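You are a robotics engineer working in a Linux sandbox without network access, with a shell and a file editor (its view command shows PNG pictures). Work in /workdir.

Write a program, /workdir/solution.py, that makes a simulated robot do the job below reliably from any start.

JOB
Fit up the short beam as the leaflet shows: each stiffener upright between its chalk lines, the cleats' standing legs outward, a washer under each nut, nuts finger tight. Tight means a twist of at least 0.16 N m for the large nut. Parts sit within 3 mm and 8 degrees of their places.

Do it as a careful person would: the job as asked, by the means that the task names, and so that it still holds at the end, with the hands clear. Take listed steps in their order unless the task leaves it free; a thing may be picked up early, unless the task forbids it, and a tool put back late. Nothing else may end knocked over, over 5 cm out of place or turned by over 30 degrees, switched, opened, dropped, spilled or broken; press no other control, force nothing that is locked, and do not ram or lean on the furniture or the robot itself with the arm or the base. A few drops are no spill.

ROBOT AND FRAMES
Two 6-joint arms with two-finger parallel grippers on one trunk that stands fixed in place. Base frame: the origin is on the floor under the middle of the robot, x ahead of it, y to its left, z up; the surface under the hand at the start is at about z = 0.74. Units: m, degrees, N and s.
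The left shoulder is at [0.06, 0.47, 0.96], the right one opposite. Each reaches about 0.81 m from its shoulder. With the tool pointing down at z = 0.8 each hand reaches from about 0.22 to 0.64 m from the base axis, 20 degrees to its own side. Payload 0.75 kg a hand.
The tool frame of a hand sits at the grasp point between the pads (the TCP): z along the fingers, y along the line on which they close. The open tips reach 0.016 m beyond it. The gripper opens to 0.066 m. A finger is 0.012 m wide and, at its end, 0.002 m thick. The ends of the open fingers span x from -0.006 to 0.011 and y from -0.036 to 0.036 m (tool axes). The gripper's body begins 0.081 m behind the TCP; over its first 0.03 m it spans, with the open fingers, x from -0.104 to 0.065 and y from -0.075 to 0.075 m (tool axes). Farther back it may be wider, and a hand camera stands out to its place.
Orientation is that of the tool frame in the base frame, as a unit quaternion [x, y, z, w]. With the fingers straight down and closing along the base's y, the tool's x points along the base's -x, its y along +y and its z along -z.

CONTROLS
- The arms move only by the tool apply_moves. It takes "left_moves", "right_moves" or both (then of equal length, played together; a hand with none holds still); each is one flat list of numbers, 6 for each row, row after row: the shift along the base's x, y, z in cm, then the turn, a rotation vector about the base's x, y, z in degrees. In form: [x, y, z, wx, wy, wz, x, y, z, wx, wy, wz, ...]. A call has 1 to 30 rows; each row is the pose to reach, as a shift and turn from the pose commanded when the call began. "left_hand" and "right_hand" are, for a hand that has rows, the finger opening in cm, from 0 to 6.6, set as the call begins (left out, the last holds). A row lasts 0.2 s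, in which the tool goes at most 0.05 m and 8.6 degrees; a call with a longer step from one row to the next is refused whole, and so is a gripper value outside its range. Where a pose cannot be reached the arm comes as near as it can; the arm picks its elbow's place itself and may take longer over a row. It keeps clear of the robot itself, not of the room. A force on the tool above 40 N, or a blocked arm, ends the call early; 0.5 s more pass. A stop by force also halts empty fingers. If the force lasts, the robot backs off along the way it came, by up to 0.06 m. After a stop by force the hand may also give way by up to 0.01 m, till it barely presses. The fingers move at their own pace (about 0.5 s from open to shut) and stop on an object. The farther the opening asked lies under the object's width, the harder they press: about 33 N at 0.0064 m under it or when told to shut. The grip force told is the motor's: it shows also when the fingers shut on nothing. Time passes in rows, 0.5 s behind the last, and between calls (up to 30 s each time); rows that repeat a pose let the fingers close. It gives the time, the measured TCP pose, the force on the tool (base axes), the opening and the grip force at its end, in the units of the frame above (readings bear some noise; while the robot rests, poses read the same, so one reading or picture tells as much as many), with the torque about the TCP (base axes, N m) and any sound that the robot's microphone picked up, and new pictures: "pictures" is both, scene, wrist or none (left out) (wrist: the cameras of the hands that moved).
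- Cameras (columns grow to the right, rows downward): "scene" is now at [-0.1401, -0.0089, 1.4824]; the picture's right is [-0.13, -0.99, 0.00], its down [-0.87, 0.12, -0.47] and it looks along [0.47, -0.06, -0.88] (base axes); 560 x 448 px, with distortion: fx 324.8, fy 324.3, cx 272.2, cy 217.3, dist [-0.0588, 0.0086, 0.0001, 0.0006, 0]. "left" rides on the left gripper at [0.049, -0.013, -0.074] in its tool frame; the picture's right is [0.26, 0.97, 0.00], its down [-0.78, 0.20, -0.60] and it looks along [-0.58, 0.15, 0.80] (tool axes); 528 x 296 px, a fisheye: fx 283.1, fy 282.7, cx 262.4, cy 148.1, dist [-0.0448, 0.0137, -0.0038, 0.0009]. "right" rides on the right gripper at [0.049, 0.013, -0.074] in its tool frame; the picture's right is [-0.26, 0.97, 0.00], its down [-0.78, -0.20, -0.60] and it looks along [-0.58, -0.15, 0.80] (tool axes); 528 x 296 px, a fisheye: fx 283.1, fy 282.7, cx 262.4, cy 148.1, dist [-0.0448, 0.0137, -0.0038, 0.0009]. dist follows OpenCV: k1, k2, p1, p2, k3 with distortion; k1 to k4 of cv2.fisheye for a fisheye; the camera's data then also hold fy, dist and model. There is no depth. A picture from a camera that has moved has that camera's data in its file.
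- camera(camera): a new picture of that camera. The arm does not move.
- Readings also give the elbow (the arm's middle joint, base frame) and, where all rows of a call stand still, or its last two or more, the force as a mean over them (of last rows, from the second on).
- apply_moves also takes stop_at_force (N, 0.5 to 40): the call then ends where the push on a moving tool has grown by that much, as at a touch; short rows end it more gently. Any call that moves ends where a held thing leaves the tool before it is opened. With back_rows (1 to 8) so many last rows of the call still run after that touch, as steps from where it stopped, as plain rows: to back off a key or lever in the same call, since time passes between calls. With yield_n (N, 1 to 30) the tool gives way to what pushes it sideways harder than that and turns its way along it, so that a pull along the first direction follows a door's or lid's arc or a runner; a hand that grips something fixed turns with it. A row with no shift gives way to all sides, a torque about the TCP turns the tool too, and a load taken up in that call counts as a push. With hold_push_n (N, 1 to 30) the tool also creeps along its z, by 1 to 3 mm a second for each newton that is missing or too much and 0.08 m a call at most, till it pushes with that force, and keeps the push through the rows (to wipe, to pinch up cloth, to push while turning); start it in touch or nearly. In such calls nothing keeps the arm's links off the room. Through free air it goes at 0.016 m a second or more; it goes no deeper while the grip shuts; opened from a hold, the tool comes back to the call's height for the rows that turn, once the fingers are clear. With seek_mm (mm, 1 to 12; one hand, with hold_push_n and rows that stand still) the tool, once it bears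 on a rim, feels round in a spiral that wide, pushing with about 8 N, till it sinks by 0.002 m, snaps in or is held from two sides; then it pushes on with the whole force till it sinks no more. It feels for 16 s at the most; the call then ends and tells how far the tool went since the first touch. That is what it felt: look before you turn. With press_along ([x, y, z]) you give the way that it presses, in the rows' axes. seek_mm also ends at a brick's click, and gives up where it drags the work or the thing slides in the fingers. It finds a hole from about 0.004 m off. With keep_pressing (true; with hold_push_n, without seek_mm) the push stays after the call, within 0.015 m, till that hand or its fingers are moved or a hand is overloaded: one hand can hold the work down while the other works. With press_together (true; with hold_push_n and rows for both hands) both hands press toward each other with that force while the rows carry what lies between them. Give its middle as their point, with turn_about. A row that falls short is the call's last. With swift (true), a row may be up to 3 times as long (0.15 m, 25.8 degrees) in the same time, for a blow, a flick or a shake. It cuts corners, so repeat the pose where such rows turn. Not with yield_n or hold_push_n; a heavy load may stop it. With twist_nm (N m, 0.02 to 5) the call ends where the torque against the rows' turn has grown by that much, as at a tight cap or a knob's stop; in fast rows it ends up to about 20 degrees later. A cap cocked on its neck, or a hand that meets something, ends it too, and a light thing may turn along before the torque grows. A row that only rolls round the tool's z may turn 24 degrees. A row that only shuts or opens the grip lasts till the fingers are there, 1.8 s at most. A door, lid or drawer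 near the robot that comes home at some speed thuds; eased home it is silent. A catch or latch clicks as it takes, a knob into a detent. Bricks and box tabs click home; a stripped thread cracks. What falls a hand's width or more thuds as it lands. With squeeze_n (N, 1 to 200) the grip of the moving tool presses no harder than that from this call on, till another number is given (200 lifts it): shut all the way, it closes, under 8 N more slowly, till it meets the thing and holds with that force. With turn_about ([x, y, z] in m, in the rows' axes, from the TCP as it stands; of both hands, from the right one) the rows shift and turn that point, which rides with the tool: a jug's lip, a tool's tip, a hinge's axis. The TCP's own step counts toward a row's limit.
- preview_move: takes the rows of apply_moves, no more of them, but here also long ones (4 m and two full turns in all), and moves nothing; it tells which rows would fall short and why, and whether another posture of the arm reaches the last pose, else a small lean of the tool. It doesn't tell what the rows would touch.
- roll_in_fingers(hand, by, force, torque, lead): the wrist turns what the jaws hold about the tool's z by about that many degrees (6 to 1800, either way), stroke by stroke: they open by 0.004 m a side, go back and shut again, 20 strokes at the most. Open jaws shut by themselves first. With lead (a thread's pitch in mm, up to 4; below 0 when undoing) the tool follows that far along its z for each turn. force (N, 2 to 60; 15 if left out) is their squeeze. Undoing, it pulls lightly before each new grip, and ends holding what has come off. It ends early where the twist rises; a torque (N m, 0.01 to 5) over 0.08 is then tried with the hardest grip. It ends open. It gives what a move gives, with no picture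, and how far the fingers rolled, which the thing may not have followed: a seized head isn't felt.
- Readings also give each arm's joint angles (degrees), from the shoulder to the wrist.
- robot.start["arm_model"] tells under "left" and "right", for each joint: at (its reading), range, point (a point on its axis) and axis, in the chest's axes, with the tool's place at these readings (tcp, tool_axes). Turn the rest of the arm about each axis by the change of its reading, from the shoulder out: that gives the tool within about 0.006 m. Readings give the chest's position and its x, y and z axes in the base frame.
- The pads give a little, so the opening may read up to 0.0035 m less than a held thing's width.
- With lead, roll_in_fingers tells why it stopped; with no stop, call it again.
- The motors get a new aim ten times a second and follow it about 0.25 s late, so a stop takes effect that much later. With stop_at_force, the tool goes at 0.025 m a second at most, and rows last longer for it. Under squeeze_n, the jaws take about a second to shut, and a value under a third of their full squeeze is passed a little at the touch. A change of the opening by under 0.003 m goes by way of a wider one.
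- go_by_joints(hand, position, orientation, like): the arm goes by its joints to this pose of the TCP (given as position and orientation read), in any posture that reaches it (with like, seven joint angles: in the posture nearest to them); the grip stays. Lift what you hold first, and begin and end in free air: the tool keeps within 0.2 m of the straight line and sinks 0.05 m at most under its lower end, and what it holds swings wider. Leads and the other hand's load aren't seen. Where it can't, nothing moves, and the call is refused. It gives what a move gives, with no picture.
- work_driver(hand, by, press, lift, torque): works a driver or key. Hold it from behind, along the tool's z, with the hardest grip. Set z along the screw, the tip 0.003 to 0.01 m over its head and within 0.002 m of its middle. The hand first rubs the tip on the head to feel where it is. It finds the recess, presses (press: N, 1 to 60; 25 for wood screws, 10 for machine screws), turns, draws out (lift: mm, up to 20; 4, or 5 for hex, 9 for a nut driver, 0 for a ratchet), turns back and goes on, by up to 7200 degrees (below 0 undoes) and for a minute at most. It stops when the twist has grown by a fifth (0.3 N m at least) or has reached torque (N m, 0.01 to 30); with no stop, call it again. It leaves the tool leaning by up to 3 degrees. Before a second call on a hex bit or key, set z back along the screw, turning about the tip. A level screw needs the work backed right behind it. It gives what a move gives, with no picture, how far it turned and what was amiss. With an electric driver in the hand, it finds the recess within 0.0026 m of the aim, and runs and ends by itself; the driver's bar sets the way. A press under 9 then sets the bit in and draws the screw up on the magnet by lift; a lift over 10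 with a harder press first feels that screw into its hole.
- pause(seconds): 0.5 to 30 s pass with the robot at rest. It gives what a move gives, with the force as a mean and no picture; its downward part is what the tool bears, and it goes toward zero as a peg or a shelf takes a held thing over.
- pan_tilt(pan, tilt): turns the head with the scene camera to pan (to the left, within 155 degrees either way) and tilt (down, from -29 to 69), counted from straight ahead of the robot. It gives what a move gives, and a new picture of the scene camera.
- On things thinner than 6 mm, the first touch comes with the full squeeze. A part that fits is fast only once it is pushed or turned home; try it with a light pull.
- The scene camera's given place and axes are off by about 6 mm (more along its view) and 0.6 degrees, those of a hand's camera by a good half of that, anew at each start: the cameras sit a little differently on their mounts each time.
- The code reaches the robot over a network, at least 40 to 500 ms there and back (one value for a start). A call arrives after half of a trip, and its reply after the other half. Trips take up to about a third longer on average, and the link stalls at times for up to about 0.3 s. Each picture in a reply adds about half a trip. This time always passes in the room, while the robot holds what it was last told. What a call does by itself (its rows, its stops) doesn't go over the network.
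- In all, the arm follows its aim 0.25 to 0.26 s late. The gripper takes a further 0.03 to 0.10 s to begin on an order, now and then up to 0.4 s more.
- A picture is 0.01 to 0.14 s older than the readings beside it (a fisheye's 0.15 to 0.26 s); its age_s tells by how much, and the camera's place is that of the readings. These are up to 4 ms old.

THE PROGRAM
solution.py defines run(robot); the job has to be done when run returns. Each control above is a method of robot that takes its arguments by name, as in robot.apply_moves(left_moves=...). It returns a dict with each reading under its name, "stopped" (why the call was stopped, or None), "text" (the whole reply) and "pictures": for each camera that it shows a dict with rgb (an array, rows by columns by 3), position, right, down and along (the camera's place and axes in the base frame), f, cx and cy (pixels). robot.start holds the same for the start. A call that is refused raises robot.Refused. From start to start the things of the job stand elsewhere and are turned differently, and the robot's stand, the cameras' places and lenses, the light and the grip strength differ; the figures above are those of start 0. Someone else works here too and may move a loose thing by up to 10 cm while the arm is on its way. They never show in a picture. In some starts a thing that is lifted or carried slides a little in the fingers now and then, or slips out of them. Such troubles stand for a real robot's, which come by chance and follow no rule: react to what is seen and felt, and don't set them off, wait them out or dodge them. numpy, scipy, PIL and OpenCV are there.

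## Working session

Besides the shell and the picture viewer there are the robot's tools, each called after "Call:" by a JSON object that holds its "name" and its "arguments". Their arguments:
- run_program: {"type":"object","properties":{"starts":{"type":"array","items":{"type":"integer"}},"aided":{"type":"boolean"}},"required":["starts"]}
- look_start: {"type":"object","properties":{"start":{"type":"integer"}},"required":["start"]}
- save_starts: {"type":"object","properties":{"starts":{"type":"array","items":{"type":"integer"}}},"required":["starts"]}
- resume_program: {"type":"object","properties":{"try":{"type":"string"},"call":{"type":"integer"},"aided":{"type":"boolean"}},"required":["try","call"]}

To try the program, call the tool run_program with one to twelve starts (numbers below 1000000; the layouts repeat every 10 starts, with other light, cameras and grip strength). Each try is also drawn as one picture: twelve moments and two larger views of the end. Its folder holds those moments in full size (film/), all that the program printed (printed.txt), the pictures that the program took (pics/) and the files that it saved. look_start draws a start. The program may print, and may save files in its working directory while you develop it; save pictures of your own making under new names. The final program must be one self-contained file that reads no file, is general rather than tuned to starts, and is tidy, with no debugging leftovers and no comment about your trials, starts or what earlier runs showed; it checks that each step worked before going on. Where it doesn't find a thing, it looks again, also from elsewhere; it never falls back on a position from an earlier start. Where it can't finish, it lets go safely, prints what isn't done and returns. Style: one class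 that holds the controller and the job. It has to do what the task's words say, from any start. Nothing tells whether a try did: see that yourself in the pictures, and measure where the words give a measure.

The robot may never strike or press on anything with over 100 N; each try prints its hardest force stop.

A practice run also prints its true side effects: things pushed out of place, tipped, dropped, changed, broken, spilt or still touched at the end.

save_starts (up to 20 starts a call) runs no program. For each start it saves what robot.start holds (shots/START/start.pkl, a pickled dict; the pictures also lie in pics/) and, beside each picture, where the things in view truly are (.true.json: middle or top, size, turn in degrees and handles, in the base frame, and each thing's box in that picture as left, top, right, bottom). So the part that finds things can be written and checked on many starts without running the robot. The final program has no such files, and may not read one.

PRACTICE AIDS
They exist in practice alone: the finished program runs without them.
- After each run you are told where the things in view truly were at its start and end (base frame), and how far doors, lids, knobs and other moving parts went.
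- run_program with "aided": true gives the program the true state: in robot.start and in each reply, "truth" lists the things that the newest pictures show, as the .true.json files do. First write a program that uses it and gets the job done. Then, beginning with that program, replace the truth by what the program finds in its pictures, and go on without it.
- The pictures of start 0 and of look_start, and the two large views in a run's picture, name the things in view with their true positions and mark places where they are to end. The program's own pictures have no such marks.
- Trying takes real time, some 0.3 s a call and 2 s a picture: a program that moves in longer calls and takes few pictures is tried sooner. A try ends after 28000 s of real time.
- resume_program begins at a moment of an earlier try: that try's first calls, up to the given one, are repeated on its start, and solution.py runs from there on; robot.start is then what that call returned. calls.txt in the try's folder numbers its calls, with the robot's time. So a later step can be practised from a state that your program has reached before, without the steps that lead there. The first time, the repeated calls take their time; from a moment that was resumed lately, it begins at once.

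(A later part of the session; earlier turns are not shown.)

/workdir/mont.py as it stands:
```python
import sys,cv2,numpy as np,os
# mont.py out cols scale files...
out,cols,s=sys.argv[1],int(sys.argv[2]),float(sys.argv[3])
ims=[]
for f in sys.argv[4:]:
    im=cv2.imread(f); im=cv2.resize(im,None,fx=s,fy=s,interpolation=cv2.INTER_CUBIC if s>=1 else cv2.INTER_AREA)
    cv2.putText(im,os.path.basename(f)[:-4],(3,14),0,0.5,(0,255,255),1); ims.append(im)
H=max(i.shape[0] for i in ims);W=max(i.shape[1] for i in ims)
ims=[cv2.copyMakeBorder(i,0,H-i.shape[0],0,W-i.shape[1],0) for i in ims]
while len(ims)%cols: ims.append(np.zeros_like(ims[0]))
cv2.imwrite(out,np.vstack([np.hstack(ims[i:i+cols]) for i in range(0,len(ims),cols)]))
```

Call:
{"name": "run_program", "arguments": {"starts": [0,8], "aided": true}}

```text
start 0: the program ran to its end; ended at 271 s after 131 calls; force stops 0; side effects: none; picture: runs/004_start0/film.png
truly, at the start (base frame, m): stiffener plate middle [0.3, 0.295, 0.762], turned -90.0 degrees; end cleat middle [0.418, 0.22, 0.765], turned -128.0 degrees; stiffener plate middle [0.3, -0.395, 0.762], turned -90.0 degrees; end cleat middle [0.492, -0.298, 0.765], turned 25.0 degrees; thick washer middle [0.27, 0.136, 0.758], turned -90.0 degrees; thick washer middle [0.27, 0.082, 0.758], turned -90.0 degrees; thick washer middle [0.27, 0.028, 0.758], turned -90.0 degrees; thick washer middle [0.27, -0.026, 0.758], turned -90.0 degrees; large nut middle [0.35, -0.04, 0.746], turned -119.0 degrees; large nut middle [0.26, -0.122, 0.746], turned -15.0 degrees; large nut middle [0.374, -0.26, 0.746], turned 1.0 degrees; large nut middle [0.236, -0.258, 0.746], turned 17.0 degrees; beam leaflet middle [0.674, 0.011, 0.873],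 turned -76.0 degrees
truly, at the end (base frame, m): stiffener plate middle [0.3, 0.295, 0.762], turned -90.0 degrees; end cleat middle [0.418, 0.22, 0.765], turned -128.0 degrees; stiffener plate middle [0.3, -0.395, 0.762], turned -90.0 degrees; end cleat middle [0.492, -0.298, 0.765], turned 25.0 degrees; thick washer middle [0.27, 0.136, 0.758], turned -90.0 degrees; thick washer middle [0.27, 0.082, 0.758], turned -90.0 degrees; thick washer middle [0.27, 0.028, 0.758], turned -90.0 degrees; thick washer middle [0.27, -0.026, 0.758], turned -90.0 degrees; large nut middle [0.35, -0.04, 0.746], turned -119.0 degrees; large nut middle [0.26, -0.122, 0.746], turned -15.0 degrees; large nut middle [0.374, -0.26, 0.746], turned 1.0 degrees; large nut middle [0.236, -0.258, 0.746], turned 17.0 degrees; beam leaflet middle [0.674, 0.011, 0.873], turned -76.0 degrees
one 224.6 2.3
116 cal right [ 427.65 -324.58  969.91] e [-3.75  0.38 -5.71] dq [ 0.13  0.08  1.    0.22 -0.4   0.03] F [-3.5, -1.3, -1.1] [0.05, -0.04, -0.03] 0.0661 0.2 None 226.8 2.0
117 cal right [ 428.34 -193.2   902.82] e [-2.54 -2.5  -5.52] dq [-0.06  0.16  0.79 -0.11 -0.31  0.23] F [-4.1, -4.0, 0.6] [0.05, -0.07, 0.01] 0.0661 0.1 None 228.9 1.7
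118 cal right [ 254.03 -124.55  907.65] e [ -0.23  -2.15 -14.25] dq [-0.17  2.23 -0.15  0.16  0.25 -0.34] F [2.7, 4.2, -0.9] [-0.08, 0.07, 0.01] 0.0448 0.0 None 232.4 2.7
119 cal right [ 408.36 -262.34  919.27] e [-4.26 -1.06 -5.37] dq [ 0.23  0.24  0.79 -0.08 -0.01  0.42] F [-4.7, -2.3, -0.6] [0.08, -0.09, -0.02] 0.0249 0.2 None 236.0 2.4
120 cal right [ 266.8  -164.42  901.8 ] e [  0.3   -1.78 -10.4 ] dq [-0.2   1.71 -0.07 -0.03  0.09 -0.44] F [2.0, 3.3, -0.6] [-0.08, 0.06, 0.02] 0.0081 0.0 None 240.5 3.3
121 cal right [ 427.55 -278.01  917.83] e [-4.85 -1.49 -5.93] dq [ 0.25  0.18  0.99 -0.28 -0.12  0.32] F [-4.2, -1.1, -1.2] [0.0, -0.08, -0.04] 0.0659 0.0 None 243.0 2.3
122 cal right [ 277.61 -194.54  931.17] e [  0.09  -0.16 -10.97] dq [-0.22  1.88 -0.1   0.33 -0.11 -0.22] F [1.9, 2.9, -0.1] [0.09, 0.0, -0.01] 0.0659 0.0 None 245.4 1.8
123 cal right [ 407.68 -215.52  898.72] e [-4.98 -2.48 -5.42] dq [ 0.16 -0.04  1.08 -0.19 -0.37 -0.06] F [-4.0, -1.6, -0.5] [-0.03, -0.11, -0.04] 0.0449 0.0 None 248.1 2.1
124 cal right [ 353.56 -114.72  930.12] e [-1.46 -3.78 -6.12] dq [-0.16  0.21  0.78  0.14 -0.16 -0.33] F [-3.1, -4.1, -0.9] [0.12, -0.04, 0.04] 0.0251 0.0 None 251.4 2.2
125 cal right [ 395.1  -210.64  957.67] e [ -0.7    0.84 -16.47] dq [ 0.34  2.31 -0.15 -0.51  0.13  0.52] F [2.9, 3.1, 0.4] [-0.09, 0.03, -0.03] 0.0078 0.1 None 253.6 1.8
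126  right [ 400. -200.  930.] e [-4.  -1.9 -6.2] dq [ 0.15  0.12  1.07 -0.1  -0.39 -0.45] F [-3.9, -3.1, -0.9] [0.02, -0.1, -0.02] 0.066 0.1 None 256.1 2.1
127  right [ 250. -430. 1000.] e [ 1.4  1.9 -3.4] dq [ 0.41  1.08 -0.12  0.   -0.16  0.31] F [2.9, 1.3, -0.2] [0.0, -0.11, -0.03] 0.066 0.0 None 259.3 1.3
128  left [ 300.  100. 1000.] e [-1.3  3.  -5.5] dq [ 0.13  0.03  1.06  0.   -0.29 -0.17] F [-3.2, 4.8, -2.7] [-0.1, -0.04, 0.0] 0.066 0.0 None 262.9 2.8
129  right [ 300. -100. 1020.] e [-1.4 -3.6 -7.8] dq [-0.03  0.01  0.98 -0.54 -0.32  0.25] F [-2.9, -2.6, 0.1] [0.01, -0.09, -0.04] 0.066 0.1 None 267.2 3.7
130  left [ 300.  100. 1000.] e [-0.8  1.8 -4.9] dq [ 0.03  0.13  0.66 -0.   -0.19  0.33] F [-1.5, 2.2, -0.7] [-0.04, -0.02, 0.01] 0.0242 0.0 None 271.0 1.4

start 8: the program crashed; ended at 85 s after 35 calls; force stops 0; side effects: none; picture: runs/004_start8/film.png
truly, at the start (base frame, m): stiffener plate middle [0.45, 0.345, 0.762], turned -90.0 degrees; end cleat middle [0.62, 0.324, 0.765], turned -178.0 degrees; stiffener plate middle [0.45, -0.345, 0.762], turned -90.0 degrees; end cleat middle [0.602, -0.367, 0.765], turned -100.0 degrees; thick washer middle [0.42, 0.186, 0.758], turned -90.0 degrees; thick washer middle [0.42, 0.132, 0.758], turned -90.0 degrees; thick washer middle [0.42, 0.078, 0.758], turned -90.0 degrees; thick washer middle [0.42, 0.024, 0.758], turned -90.0 degrees; large nut middle [0.461, -0.12, 0.746], turned 8.0 degrees; large nut middle [0.498, -0.01, 0.746], turned 49.0 degrees; large nut middle [0.469, -0.2, 0.746], turned 37.0 degrees; large nut middle [0.499, -0.276, 0.746], turned 164.0 degrees
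truly, at the end (base frame, m): stiffener plate middle [0.45, 0.345, 0.762], turned -90.0 degrees; end cleat middle [0.62, 0.324, 0.765], turned -178.0 degrees; stiffener plate middle [0.45, -0.345, 0.762], turned -90.0 degrees; end cleat middle [0.602, -0.367, 0.765], turned -100.0 degrees; thick washer middle [0.42, 0.186, 0.758], turned -90.0 degrees; thick washer middle [0.42, 0.132, 0.758], turned -90.0 degrees; thick washer middle [0.42, 0.078, 0.758], turned -90.0 degrees; thick washer middle [0.42, 0.024, 0.758], turned -90.0 degrees; large nut middle [0.461, -0.12, 0.746], turned 8.0 degrees; large nut middle [0.498, -0.01, 0.746], turned 49.0 degrees; large nut middle [0.469, -0.2, 0.746], turned 37.0 degrees; large nut middle [0.499, -0.276, 0.746], turned 164.0 degrees; beam leaflet middle [0.857, 0.013, 0.873], turned -90.0 degrees
5  95.74 926.87] e [-1.55  3.66 -9.07] dq [ 0.18  0.28  1.16 -0.08 -0.4   0.48] F [-5.0, 5.0, -0.4] [-0.06, -0.04, 0.01] 0.0253 0.0 None 57.1 2.0
25 cal left [434.88 161.01 914.51] e [ -1.28   3.69 -23.31] dq [ 0.18  2.86 -0.18  0.21  0.35  0.34] F [4.9, -3.0, 0.2] [0.04, 0.06, -0.01] 0.0082 0.0 None 58.9 2.1
26 cal left [432.12 149.32 921.14] e [-0.72  3.58 -6.84] dq [ 0.27  0.29  0.87 -0.18 -0.49  0.42] F [-3.2, 3.6, -0.2] [-0.1, -0.08, 0.02] 0.0659 0.0 None 60.4 1.7
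27 cal left [440.78 125.4  932.05] e [-1.08  2.   -6.85] dq [ 0.2   0.54  0.44 -0.19 -0.01 -0.14] F [-5.8, 5.1, -1.0] [-0.09, -0.04, -0.02] 0.0659 0.1 None 62.6 2.1
28 cal left [439.48 158.84 915.51] e [ -2.18   1.56 -23.21] dq [-0.02  2.58  0.12  0.12 -0.02  0.36] F [3.3, -3.5, -0.6] [0.0, -0.01, 0.01] 0.0448 0.1 None 64.8 2.0
29 cal left [562.78 156.01 903.69] e [-5.28  1.99 -9.19] dq [-0.17  0.24  0.87  0.21  0.35 -0.23] F [-5.4, 2.8, -0.2] [0.04, 0.08, -0.02] 0.0249 0.1 None 67.7 2.6
30 cal left [418.34  86.7  979.13] e [ -1.14   2.1  -29.23] dq [ 0.14  2.81  0.61 -0.19 -0.08  0.18] F [0.3, 0.4, -1.8] [-0.09, -0.02, -0.01] 0.0081 0.0 None 71.1 2.5
31 cal left [420.82 136.31 889.4 ] e [-3.12 -0.11 -4.8 ] dq [-0.29  0.48  0.21  0.25  0.15 -0.33] F [0.0, -0.6, 1.8] [-0.01, 0.0, 0.05] 0.0661 0.0 None 73.2 1.9
32 cal left [543.21 180.27 919.43] e [-5.01  1.33 -8.83] dq [-0.18 -0.16  1.9  -0.1  -0.82 -0.12] F [-6.0, 3.8, -1.0] [-0.13, -0.07, -0.02] 0.0661 0.0 None 76.2 2.5
33 cal left [510.74 280.01 875.22] e [-5.14  0.49 -6.82] dq [-0.25  0.2   0.96  0.28 -0.26 -0.23] F [-2.1, -0.1, 0.7] [0.02, 0.0, 0.01] 0.0448 0.0 None 80.9 2.8
34 cal left [541.88 225.27 959.55] e [-2.38  0.93 -7.95] dq [-0.03  0.29  1.02  0.08 -0.53  0.24] F [-5.7, 2.5, -0.2] [-0.05, -0.05, 0.0] 0.0248 0.0 None 83.0 1.8
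35 cal left [577.65 274.58 969.91] e [-2.25 -1.08 -8.11] dq [-0.25  0.41  0.79  0.16 -0.09 -0.34] F [-8.8, 1.6, -1.9] [-0.04, -0.09, 0.01] 0.0076 0.1 None 85.1 2.0
Traceback (most recent call last):
  File "solution.py", line 24, in run
    d.go(h,pose([bx-0.05,by+0.15*sg,0.93]),grip=0.066)
    ~~~~^^^^^^^^^^^^^^^^^^^^^^^^^^^^^^^^^^^^^^^^^^^^^^
  File "/workdir/dev.py", line 22, in go
    assert all(ik(h,m) is not None for m in Ms)
           ~~~^^^^^^^^^^^^^^^^^^^^^^^^^^^^^^^^^
AssertionError
```

```bash
cd /workdir; ls runs; head -c 14000 runs/004_start0/printed.txt | grep -v "^right_\|^chest"
```

```text
002_start1
003_start0
004_start0
004_start8
left hand would fall short: row 2 (row 2: the arm is stretched; short by 0.43 m and 0.0 degrees; no clear posture reaches the last pose from here)
2 sync left [ 250.  430. 1000.] e [ 0.6 -1.3 -3.4] dq [-0.31  1.28 -0.22 -0.1   0.24 -0.11] F [2.6, -1.1, 1.9] [-0.02, 0.11, -0.03] 0.066 0.1 None 2.0 0.7
time_s: 2.0
left_position: [0.2506, 0.4287, 0.9966]
left_orientation: [0.002, 1.0, 0.002, -0.011]
left_force: [2.6, -1.1, 1.9]
left_moment: [-0.02, 0.11, -0.03]
left_grip_width: 0.066
left_finger_force: 0.1
left_joint angles: [12.2, -29.4, 0.0, 129.8, 0.1, 80.9, 12.0]
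left_elbow: [-0.0339, 0.49, 1.2511]
head pan, tilt: [-7.5, 61.7]
3 sync right [ 250. -430. 1000.] e [ 1.1  1.5 -2.2] dq [ 0.21  1.08 -0.22  0.1   0.14  0.11] F [2.4, 0.8, 2.6] [-0.01, 0.1, -0.02] 0.0662 0.0 None 3.7 0.7
time_s: 3.7
left_position: [0.2504, 0.4297, 0.9965]
left_orientation: [0.002, 1.0, 0.002, -0.01]
left_force: [2.5, -0.6, 0.9]
left_moment: [0.01, 0.06, 0.01]
left_grip_width: 0.066
left_finger_force: 0.1
left_joint angles: [11.9, -29.5, 0.0, 129.9, 0.1, 80.9, 11.7]
left_elbow: [-0.033, 0.4893, 1.251]
head pan, tilt: [-7.5, 61.7]
5  left [350. 200. 980.] e [-0.8  3.2 -4.6] dq [ 0.25  0.14  0.77 -0.   -0.21  0.55] F [-3.7, 3.5, -1.6] [-0.04, -0.09, 0.0] 0.066 0.2 None 8.0 2.3
6 cal left [415.54  90.48 932.71] e [-3.54  2.22 -6.51] dq [-0.14  0.11  1.01  0.27 -0.31 -0.17] F [-4.2, 3.8, -1.3] [-0.04, -0.14, 0.05] 0.066 0.1 None 12.0 3.6
7 cal left [442.33 175.69 931.83] e [-2.73  0.41 -5.73] dq [-0.2   0.36  0.57  0.06 -0.06  0.2 ] F [-5.0, 4.1, -1.4] [-0.11, -0.08, -0.05] 0.066 0.1 None 14.5 2.7
8 cal left [353.21  11.28 940.47] e [-0.31  2.32 -6.97] dq [ 0.18  0.24  0.88 -0.21 -0.2   0.19] F [-4.2, 9.5, -2.1] [-0.11, -0.06, -0.03] 0.0448 0.0 None 18.0 3.2
9 cal left [368.59  50.23 963.19] e [ -0.89   0.07 -24.79] dq [-0.08  2.96 -0.31 -0.08  0.47  0.  ] F [3.8, -6.2, 0.7] [0.08, 0.05, 0.03] 0.0252 0.0 None 20.6 2.6
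10 cal left [288.26   2.02 964.8 ] e [ 0.24  1.78 -6.2 ] dq [ 0.12  0.27  0.87 -0.12 -0.41  0.26] F [-1.4, 4.9, -1.5] [-0.09, 0.01, -0.05] 0.0078 0.0 None 23.5 5.2
11 cal left [304.81 -18.09 942.8 ] e [ -1.91   1.19 -26.4 ] dq [-0.15  2.82 -0.08 -0.11  0.26 -0.13] F [2.7, -9.0, 0.2] [0.11, 0.03, 0.03] 0.0657 0.0 None 25.4 2.0
12 cal left [428.94  94.13 936.9 ] e [-2.94  2.07 -7.7 ] dq [-0.05  0.16  1.17  0.04 -0.58 -0.02] F [-3.9, 4.3, -0.7] [-0.05, -0.12, 0.02] 0.0657 0.0 None 29.8 3.4
13 cal left [415.37 219.09 944.34] e [ -2.87   0.01 -16.74] dq [-0.36  2.05  0.16  0.55  0.11 -0.14] F [4.7, -1.9, -0.3] [0.07, 0.04, -0.04] 0.045 0.0 None 32.1 2.9
14 cal left [388.27  28.21 916.61] e [-0.47  2.39 -7.21] dq [ 0.16  0.6   0.3  -0.04  0.2  -0.34] F [-5.9, 7.0, -1.2] [-0.05, -0.04, 0.0] 0.0251 0.1 None 34.6 2.4
15 cal left [271.18 150.95 914.94] e [ -0.58   2.35 -14.04] dq [ 0.29  2.01  0.06 -0.41  0.02  0.65] F [1.7, -3.9, -0.8] [0.08, 0.03, 0.01] 0.0079 0.1 None 39.2 3.6
16 cal left [423.46 150.68 960.08] e [-3.46  2.22 -6.88] dq [-0.14 -0.01  1.2   0.12 -0.43 -0.12] F [-4.2, 3.4, -0.9] [-0.04, -0.08, 0.0] 0.0657 0.2 None 42.1 2.3
17 cal left [449.23  45.67 901.97] e [-0.63  2.33 -7.87] dq [ 0.14  0.63  0.34 -0.02  0.17 -0.18] F [-7.2, 8.3, -1.9] [-0.09, -0.06, 0.0] 0.0657 0.1 None 44.6 2.5
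18 cal left [389.58  14.74 914.51] e [ -1.58   3.36 -28.11] dq [ 0.11  3.05 -0.31 -0.3   0.5   0.47] F [4.5, -5.7, -0.2] [0.09, 0.12, 0.04] 0.0448 0.1 None 47.6 2.4
19 cal left [367.3  206.71 951.28] e [  1.1   -1.61 -15.58] dq [-0.14  2.34 -0.22  0.08 -0.43  0.15] F [4.0, -3.9, -1.1] [-0.06, -0.12, 0.03] 0.0248 0.1 None 50.1 2.8
20 cal left [387.93 115.1  883.09] e [-2.03  4.5  -6.79] dq [ 0.17  0.3   0.88  0.09 -0.1   0.25] F [-4.4, 5.0, -0.2] [-0.08, -0.05, 0.0] 0.0077 0.1 None 52.1 2.0
21 cal left [442.99  88.44 906.  ] e [-2.89  0.76 -7.1 ] dq [-0.19  0.35  0.73  0.26 -0.16  0.34] F [-7.2, 5.5, -0.6] [-0.09, -0.1, 0.03] 0.0659 0.1 None 55.0 2.4
22 cal left [287.56  85.97 899.35] e [ -1.46   2.73 -19.75] dq [ 0.15  2.56 -0.08 -0.24  0.04  0.29] F [2.9, -5.9, -1.0] [0.09, 0.09, -0.01] 0.0659 0.1 None 57.4 2.7
23 cal left [375.05 167.28 929.76] e [ -2.35   0.42 -17.86] dq [-0.21  2.43 -0.08  0.14  0.26 -0.41] F [4.2, -3.9, 0.5] [0.07, 0.1, 0.04] 0.0445 0.0 None 61.1 3.4
24 cal left [326.3  116.03 876.76] e [ -1.     3.17 -14.96] dq [ 0.07  1.92 -0.02  0.21  0.   -0.21] F [3.0, -3.0, -1.0] [0.09, 0.05, 0.01] 0.0249 0.0 None 63.5 2.7
25 cal left [399.64  99.55 896.97] e [-3.44  2.05 -6.57] dq [-0.26  0.23  0.9   0.37 -0.38  0.18] F [-6.0, 3.7, -0.5] [-0.09, -0.1, 0.01] 0.0071 0.0 None 66.8 2.9
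26 cal left [449.81  50.78 964.15] e [-1.61  3.12 -9.05] dq [ 0.06  0.31  1.17 -0.06 -0.15 -0.37] F [-3.3, 4.7, -1.2] [0.06, 0.06, 0.02] 0.0661 0.1 None 69.5 2.3
27 cal left [275.52  40.08 934.02] e [  0.18   3.52 -20.22] dq [ 0.04  2.3   0.11  0.35  0.31 -0.35] F [1.8, -4.7, 0.1] [0.13, 0.03, 0.04] 0.0661 0.0 None 71.9 2.1
28 cal left [422.25 177.74 938.19] e [-3.55  2.06 -9.89] dq [-0.08  0.62  0.77  0.22 -0.08 -0.05] F [-3.3, 2.3, -1.1] [-0.05, -0.08, 0.04] 0.045 0.1 None 74.4 2.0
29 cal left [256.78  30.43 945.84] e [ 0.02  2.77 -6.24] dq [ 0.1   0.28  0.79  0.18 -0.16  0.04] F [-2.1, 6.1, -2.0] [-0.12, -0.06, -0.03] 0.0249 0.0 None 77.2 2.0
30 cal left [280.87 117.78 890.12] e [ -1.97   2.22 -16.42] dq [-0.11  2.35 -0.03  0.02  0.06  0.32] F [3.3, -4.5, -0.4] [0.13, 0.04, -0.04] 0.0078 0.0 None 79.1 1.8
31 cal left [259.2   27.21 895.14] e [-1.1   3.29 -6.24] dq [ 0.07  0.39  0.58 -0.18 -0.01 -0.36] F [-2.3, 5.8, -0.1] [-0.13, -0.02, 0.01] 0.0659 0.1 None 81.4 1.9
32 cal left [273.62  77.27 884.83] e [ -2.52   2.43 -18.03] dq [-0.27  2.58 -0.48  0.4   0.59 -0.38] F [2.9, -5.2, -0.7] [0.11, 0.03, 0.02] 0.0659 0.1 None 83.2 1.6
33 cal left [307.67   6.38 952.8 ] e [-1.37  3.52 -7.8 ] dq [ 0.05  0.25  1.01 -0.09 -0.09  0.18] F [-1.6, 4.4, -1.6] [-0.03, 0.02, 0.01] 0.045 0.0 None 85.1 1.7
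34 cal left [335.89 165.   891.42] e [-1.59  0.2  -8.62] dq [-0.15  1.18  0.02  0.11 -0.15 -0.34] F [1.3, -2.0, -0.3] [-0.07, -0.08, 0.04] 0.025 0.0 None 87.9 1.8
35 cal left [435.36 148.02 887.25] e [-4.66  2.88 -6.75] dq [-0.13  0.2   0.94  0.23  0.02 -0.03] F [-4.3, 3.9, 0.3] [0.04, 0.04, 0.01] 0.0082 0.1 None 90.4 1.8
36  left [400. 100. 930.] e [ -2.5   4.  -20. ] dq [ 0.22  1.49  1.36 -0.2  -0.65  0.52] F [-2.2, 3.1, -2.0] [-0.1, -0.06, 0.0] 0.066 0.0 None 94.0 2.2
37 fr0 left [402. 100. 930.] e [ -3.4   2.5 -16.6] dq [ 0.05  1.19  1.26 -0.2  -0.66  0.35] F [-3.4, 3.9, -1.9] [-0.11, -0.04, 0.0] 0.066 0.2 None 94.9 0.4
38 fr0 left [404. 100. 930.] e [ -3.9   1.8 -14.5] dq [-0.11  0.89  1.27 -0.2  -0.67  0.19] F [-3.8, 3.2, -1.9] [-0.14, -0.09, 0.01] 0.066 0.1 None 95.8 0.4
39 fr0 left [406. 100. 930.] e [ -3.8   1.3 -11.3] dq [-0.08  0.59  1.19 -0.2  -0.58  0.12] F [-4.0, 3.4, -1.5] [-0.08, -0.05, 0.04] 0.066 0.1 None 96.7 0.6
40 fr0 left [408. 100. 930.] e [-4.1  0.6 -9. ] dq [-0.24  0.29  1.21 -0.2  -0.6   0.06] F [-3.5, 4.4, -1.3] [-0.08, -0.08, 0.02] 0.066 0.0 None 97.5 0.4
41 fr0 left [410. 100. 930.] e [-3.7  1.2 -6.8] dq [-0.11  0.08  1.24 -0.2  -0.52  0.09] F [-5.0, 5.1, -1.5] [-0.08, -0.07, 0.02] 0.066 0.1 None 98.4 0.3
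42 fr0 left [412. 100. 930.] e [-4.2  1.1 -6.6] dq [-0.17 -0.03  1.28 -0.2  -0.55  0.13] F [-4.2, 2.5, -1.0] [-0.04, -0.01, 0.04] 0.066 0.0 None 99.3 0.4
43 fr0 left [414. 100. 930.] e [-3.4  1.3 -7.2] dq [-0.13  0.06  1.22 -0.2  -0.58  0.17] F [-4.9, 5.0, -1.9] [-0.08, -0.11, 0.03] 0.066 0.1 None 100.2 0.3
44 fr0 left [416. 100. 930.] e [-3.5  1.2 -7.2] dq [-0.1   0.04  1.27 -0.2  -0.71  0.1 ] F [-5.4, 4.8, -2.1] [-0.1, -0.1, 0.02] 0.066 0.0 None 101.1 0.3
45 fr0 left [412. 100. 930.] e [ 0.2  0.9 -7.2] dq [ 0.13  0.67  0.18 -0.2  -0.25  0.43] F [0.7, 0.8, 0.0] [-0.01, 0.0, 0.01] 0.066 0.1 None 101.9 0.6
46 fr0 left [408. 100. 930.] e [ -0.1   1.5 -12.4] dq [ 0.16  1.29  0.11 -0.2  -0.    0.56] F [2.6, -3.2, 0.3] [0.08, 0.1, -0.03] 0.066 0.1 None 102.8 0.3
47 fr0 left [404. 100. 930.] e [  0.    1.8 -17.3] dq [ 0.19  1.89  0.07 -0.2  -0.07  0.59] F [3.9, -3.6, 0.2] [0.11, 0.07, 0.0] 0.066 0.0 None 103.7 0.3
48 fr0 left [400. 100. 930.] e [ -0.3   2.5 -22.7] dq [ 0.22  2.49  0.16 -0.2  -0.15  0.62] F [5.7, -4.7, -0.3] [0.09, 0.14, -0.03] 0.066 0.0 None 104.5 0.3
49 fr0 left [396. 100. 930.] e [ -0.3   2.7 -23.8] dq [ 0.26  2.67  0.07 -0.2  -0.14  0.66] F [5.0, -5.7, -0.2] [0.09, 0.12, 0.0] 0.066 0.1 None 105.4 0.3
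50 fr0 left [392. 100. 930.] e [ -1.1   2.7 -23.2] dq [ 0.2   2.55  0.2  -0.2  -0.04  0.5 ] F [4.2, -4.4, 0.4] [0.1, 0.08, -0.02] 0.066 0.2 None 106.2 0.4
51 fr0 left [388. 100. 930.] e [ -0.3   2.8 -23.1] dq [ 0.24  2.61  0.15 -0.2  -0.06  0.54] F [5.6, -5.8, 0.3] [0.07, 0.07, 0.01] 0.066 0.1 None 107.1 0.5
52 fr0 left [384. 100. 930.] e [ -0.4   2.6 -22.9] dq [ 0.19  2.56  0.12 -0.2  -0.08  0.59] F [4.2, -5.3, -0.1] [0.08, 0.08, -0.01] 0.066 0.0 None 107.9 0.8
53  left [400. 100. 930.] e [-3.6  0.7 -8. ] dq [-0.18  0.29  1.06 -0.2  -0.45  0.02] F [-4.0, 3.7, 0.0] [-0.14, -0.04, 0.0] 0.066 0.1 None 108.8 0.4
54  left [400. 100. 930.] e [-2.3  1.2 -7.3] dq [-0.08  0.39  0.86 -0.2  -0.45  0.22] F [-2.0, 2.8, 0.8] [-0.03, -0.06, 0.0] 0.066 0.0 None 111.6 1.1
55 pause left [400. 100. 930.] e [-1.8  1.2 -7.1] dq [ 0.02  0.39  0.66 -0.2  -0.25  0.22] F [-2.6, 2.4, -0.6] [-0.11, -0.1, 0.02] 0.066 0.1 None 117.3 1797964284.9
56 fr1 left [400. 102. 930.] e [-1.7 -0.6 -7.4] dq [-0.14  0.71  0.12 -0.2  -0.02  0.06] F [-1.5, 0.1, 0.3] [-0.04, -0.05, 0.0] 0.066 0.1 None 118.2 0.7
57 fr1 left [400. 104. 930.] e [-0.7 -1.1 -7.9] dq [-0.09  1.02 -0.32 -0.2   0.2   0.11] F [1.7, -1.9, 1.1] [0.06, 0.04, 0.04] 0.066 0.0 None 119.0 0.4
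58 fr1 left [400. 106. 930.] e [ -2.3  -0.4 -11.4] dq [-0.15  1.34 -0.15 -0.2   0.31  0.05] F [3.7, -2.0, 0.8] [0.09, 0.06, 0.0] 0.066 0.1 None 119.9 0.4
59 fr1 left [400. 108. 930.] e [ -2.3   0.  -14.6] dq [-0.1   1.65  0.02 -0.2   0.13  0.1 ] F [2.7, -3.4, 0.6] [0.06, 0.08, 0.01] 0.066 0.1 None 120.7 0.4
60 fr1 left [400. 110. 930.] e [ -2.3   0.  -16.7] dq [-0.16  1.96 -0.1  -0.2   0.24  0.04] F [3.7, -3.5, 0.7] [0.1, 0.1, 0.02] 0.066 0.0 None 121.6 0.4
61 fr1 left [400. 112. 930.] e [ -2.8  -0.1 -18.9] dq [-0.22  2.26 -0.01 -0.2   0.15 -0.02] F [4.1, -5.3, 1.2] [0.07, 0.12, 0.03] 0.066 0.0 None 122.5 0.3
62 fr1 left [400. 114. 930.] e [ -2.9   0.1 -20.9] dq [-0.18  2.56 -0.22 -0.2   0.35  0.02] F [4.2, -3.9, -0.1] [0.09, 0.12, 0.02] 0.066 0.1 None 123.3 0.3
63 fr1 left [400. 116. 930.] e [ -2.7   0.4 -22.5] dq [-0.14  2.76 -0.22 -0.2   0.36 -0.04] F [5.9, -5.6, 0.4] [0.05, 0.1, 0.01] 0.066 0.0 None 124.2 0.3
64 fr1 left [400. 112. 930.] e [ -2.4   3.9 -21.4] dq [ 0.18  2.06  0.69 -0.2  -0.05  0.28] F [-0.3, 0.8, -2.6] [-0.07, -0.05, 0.01] 0.066 0.0 None 125.2 0.7
65 fr1 left [400. 108. 930.] e [ -2.3   3.9 -17.9] dq [ 0.2   1.45  0.92 -0.2  -0.27  0.5 ] F [-1.8, 2.5, -1.6] [-0.09, -0.03, -0.02] 0.066 0.1 None 126.1 0.5
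66 fr1 left [400. 104. 930.] e [ -2.2   4.  -13.3] dq [ 0.21  0.82  1.18 -0.2  -0.4   0.41] F [-3.2, 3.7, -1.4] [-0.11, -0.1, -0.03] 0.066 0.0 None 127.0 0.3
67 fr1 left [400. 100. 930.] e [-1.7  3.2 -7.2] dq [ 0.12  0.29  0.96 -0.2  -0.35  0.42] F [-4.0, 5.3, -1.0] [-0.09, -0.08, -0.01] 0.066 0.0 None 128.0 0.4
68 fr1 left [400.  96. 930.] e [-1.3  3.7 -6.8] dq [ 0.23  0.14  1.06 -0.2  -0.31  0.53] F [-4.7, 4.2, -0.9] [-0.09, -0.07, 0.04] 0.066 0.1 None 128.8 0.4
69 fr1 left [400.  92. 930.] e [-1.6  3.9 -6.9] dq [ 0.23  0.08  1.09 -0.2  -0.38  0.43] F [-4.6, 5.7, -1.5] [-0.11, -0.11, -0.01] 0.066 0.0 None 129.7 0.4
70 fr1 left [400.  88. 930.] e [-1.4  3.2 -6.5] dq [ 0.23  0.21  0.95 -0.2  -0.26  0.43] F [-4.4, 4.9, -2.5] [-0.1, -0.04, -0.02] 0.066 0.1 None 130.6 0.4
71 fr1 left [400.  84. 930.] e [-1.8  3.2 -7. ] dq [ 0.13  0.12  1.14 -0.2  -0.37  0.43] F [-4.0, 5.0, -1.4] [-0.06, -0.09, -0.03] 0.066 0.0 None 131.4 0.3
72  left [400. 100. 930.] e [ -2.1   0.8 -23.1] dq [-0.08  2.79 -0.24 -0.2   0.35  0.12] F [5.4, -5.8, -0.7] [0.07, 0.08, 0.02] 0.066 0.2 None 132.3 0.7
73  left [400. 100. 930.] e [ -2.8   1.9 -23.5] dq [-0.08  2.59  0.16 -0.1   0.15  0.12] F [2.8, -3.4, -0.8] [0.02, 0.07, -0.03] 0.066 0.1 None 135.1 1.1
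74 pause left [400. 100. 930.] e [ -2.6   2.1 -22.1] dq [ 0.02  2.39  0.26 -0.1   0.15  0.12] F [2.2, -2.5, -0.8] [0.03, 0.03, -0.03] 0.066 0.1 None 140.8 1797964295.3
75 fr2 left [400. 100. 932.] e [ -2.6   2.1 -23.9] dq [ 0.02  2.47  0.51 -0.1  -0.18  0.12] F [0.3, 0.0, -2.2] [-0.12, -0.06, 0.01] 0.066 0.0 None 141.7 0.7
76 fr2 left [400. 100. 934.] e [ -3.5   3.  -25.6] dq [ 0.02  2.55  0.67 -0.1  -0.11  0.12] F [-1.1, 0.4, -3.0] [-0.12, -0.04, 0.01] 0.066 0.0 None 142.5 0.3
77 fr2 left [400. 100. 936.] e [ -3.4   2.8 -26. ] dq [ 0.02  2.52  0.73 -0.1  -0.15  0.12] F [-0.6, 1.4, -2.8] [-0.13, -0.06, 0.0] 0.066 0.1 None 143.4 0.4
78 fr2 left [400. 100. 938.] e [ -3.3   2.9 -26.9] dq [ 0.02  2.59  0.79 -0.1  -0.18  0.12] F [-0.8, -0.6, -1.8] [-0.1, -0.04, 0.02] 0.066 0.1 None 144.2 0.3
79 fr2 left [400. 100. 940.] e [ -3.5   2.8 -27.8] dq [ 0.02  2.67  0.96 -0.1  -0.32  0.12] F [0.3, -0.6, -1.9] [-0.06, -0.06, -0.01] 0.066 0.1 None 145.1 0.4
80 fr2 left [400. 100. 942.] e [ -3.2   2.9 -27.7] dq [ 0.02  2.63  0.83 -0.1  -0.26  0.12] F [-0.5, 0.5, -3.2] [-0.12, -0.08, 0.0] 0.066 0.1 None 145.
```

```bash
cd /workdir; ls runs/004_start0/pics/*.png | tail -5; P=runs/004_start0/pics; python3 mont.py v/a.png 2 1.5 $(ls $P/*right.png | tail -2) $(ls $P/*scene.png | tail -2)
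```

```text
runs/004_start0/pics/158_left.png
runs/004_start0/pics/158_scene.png
runs/004_start0/pics/159_right.png
runs/004_start0/pics/159_scene.png
runs/004_start0/pics/161_right.png
```

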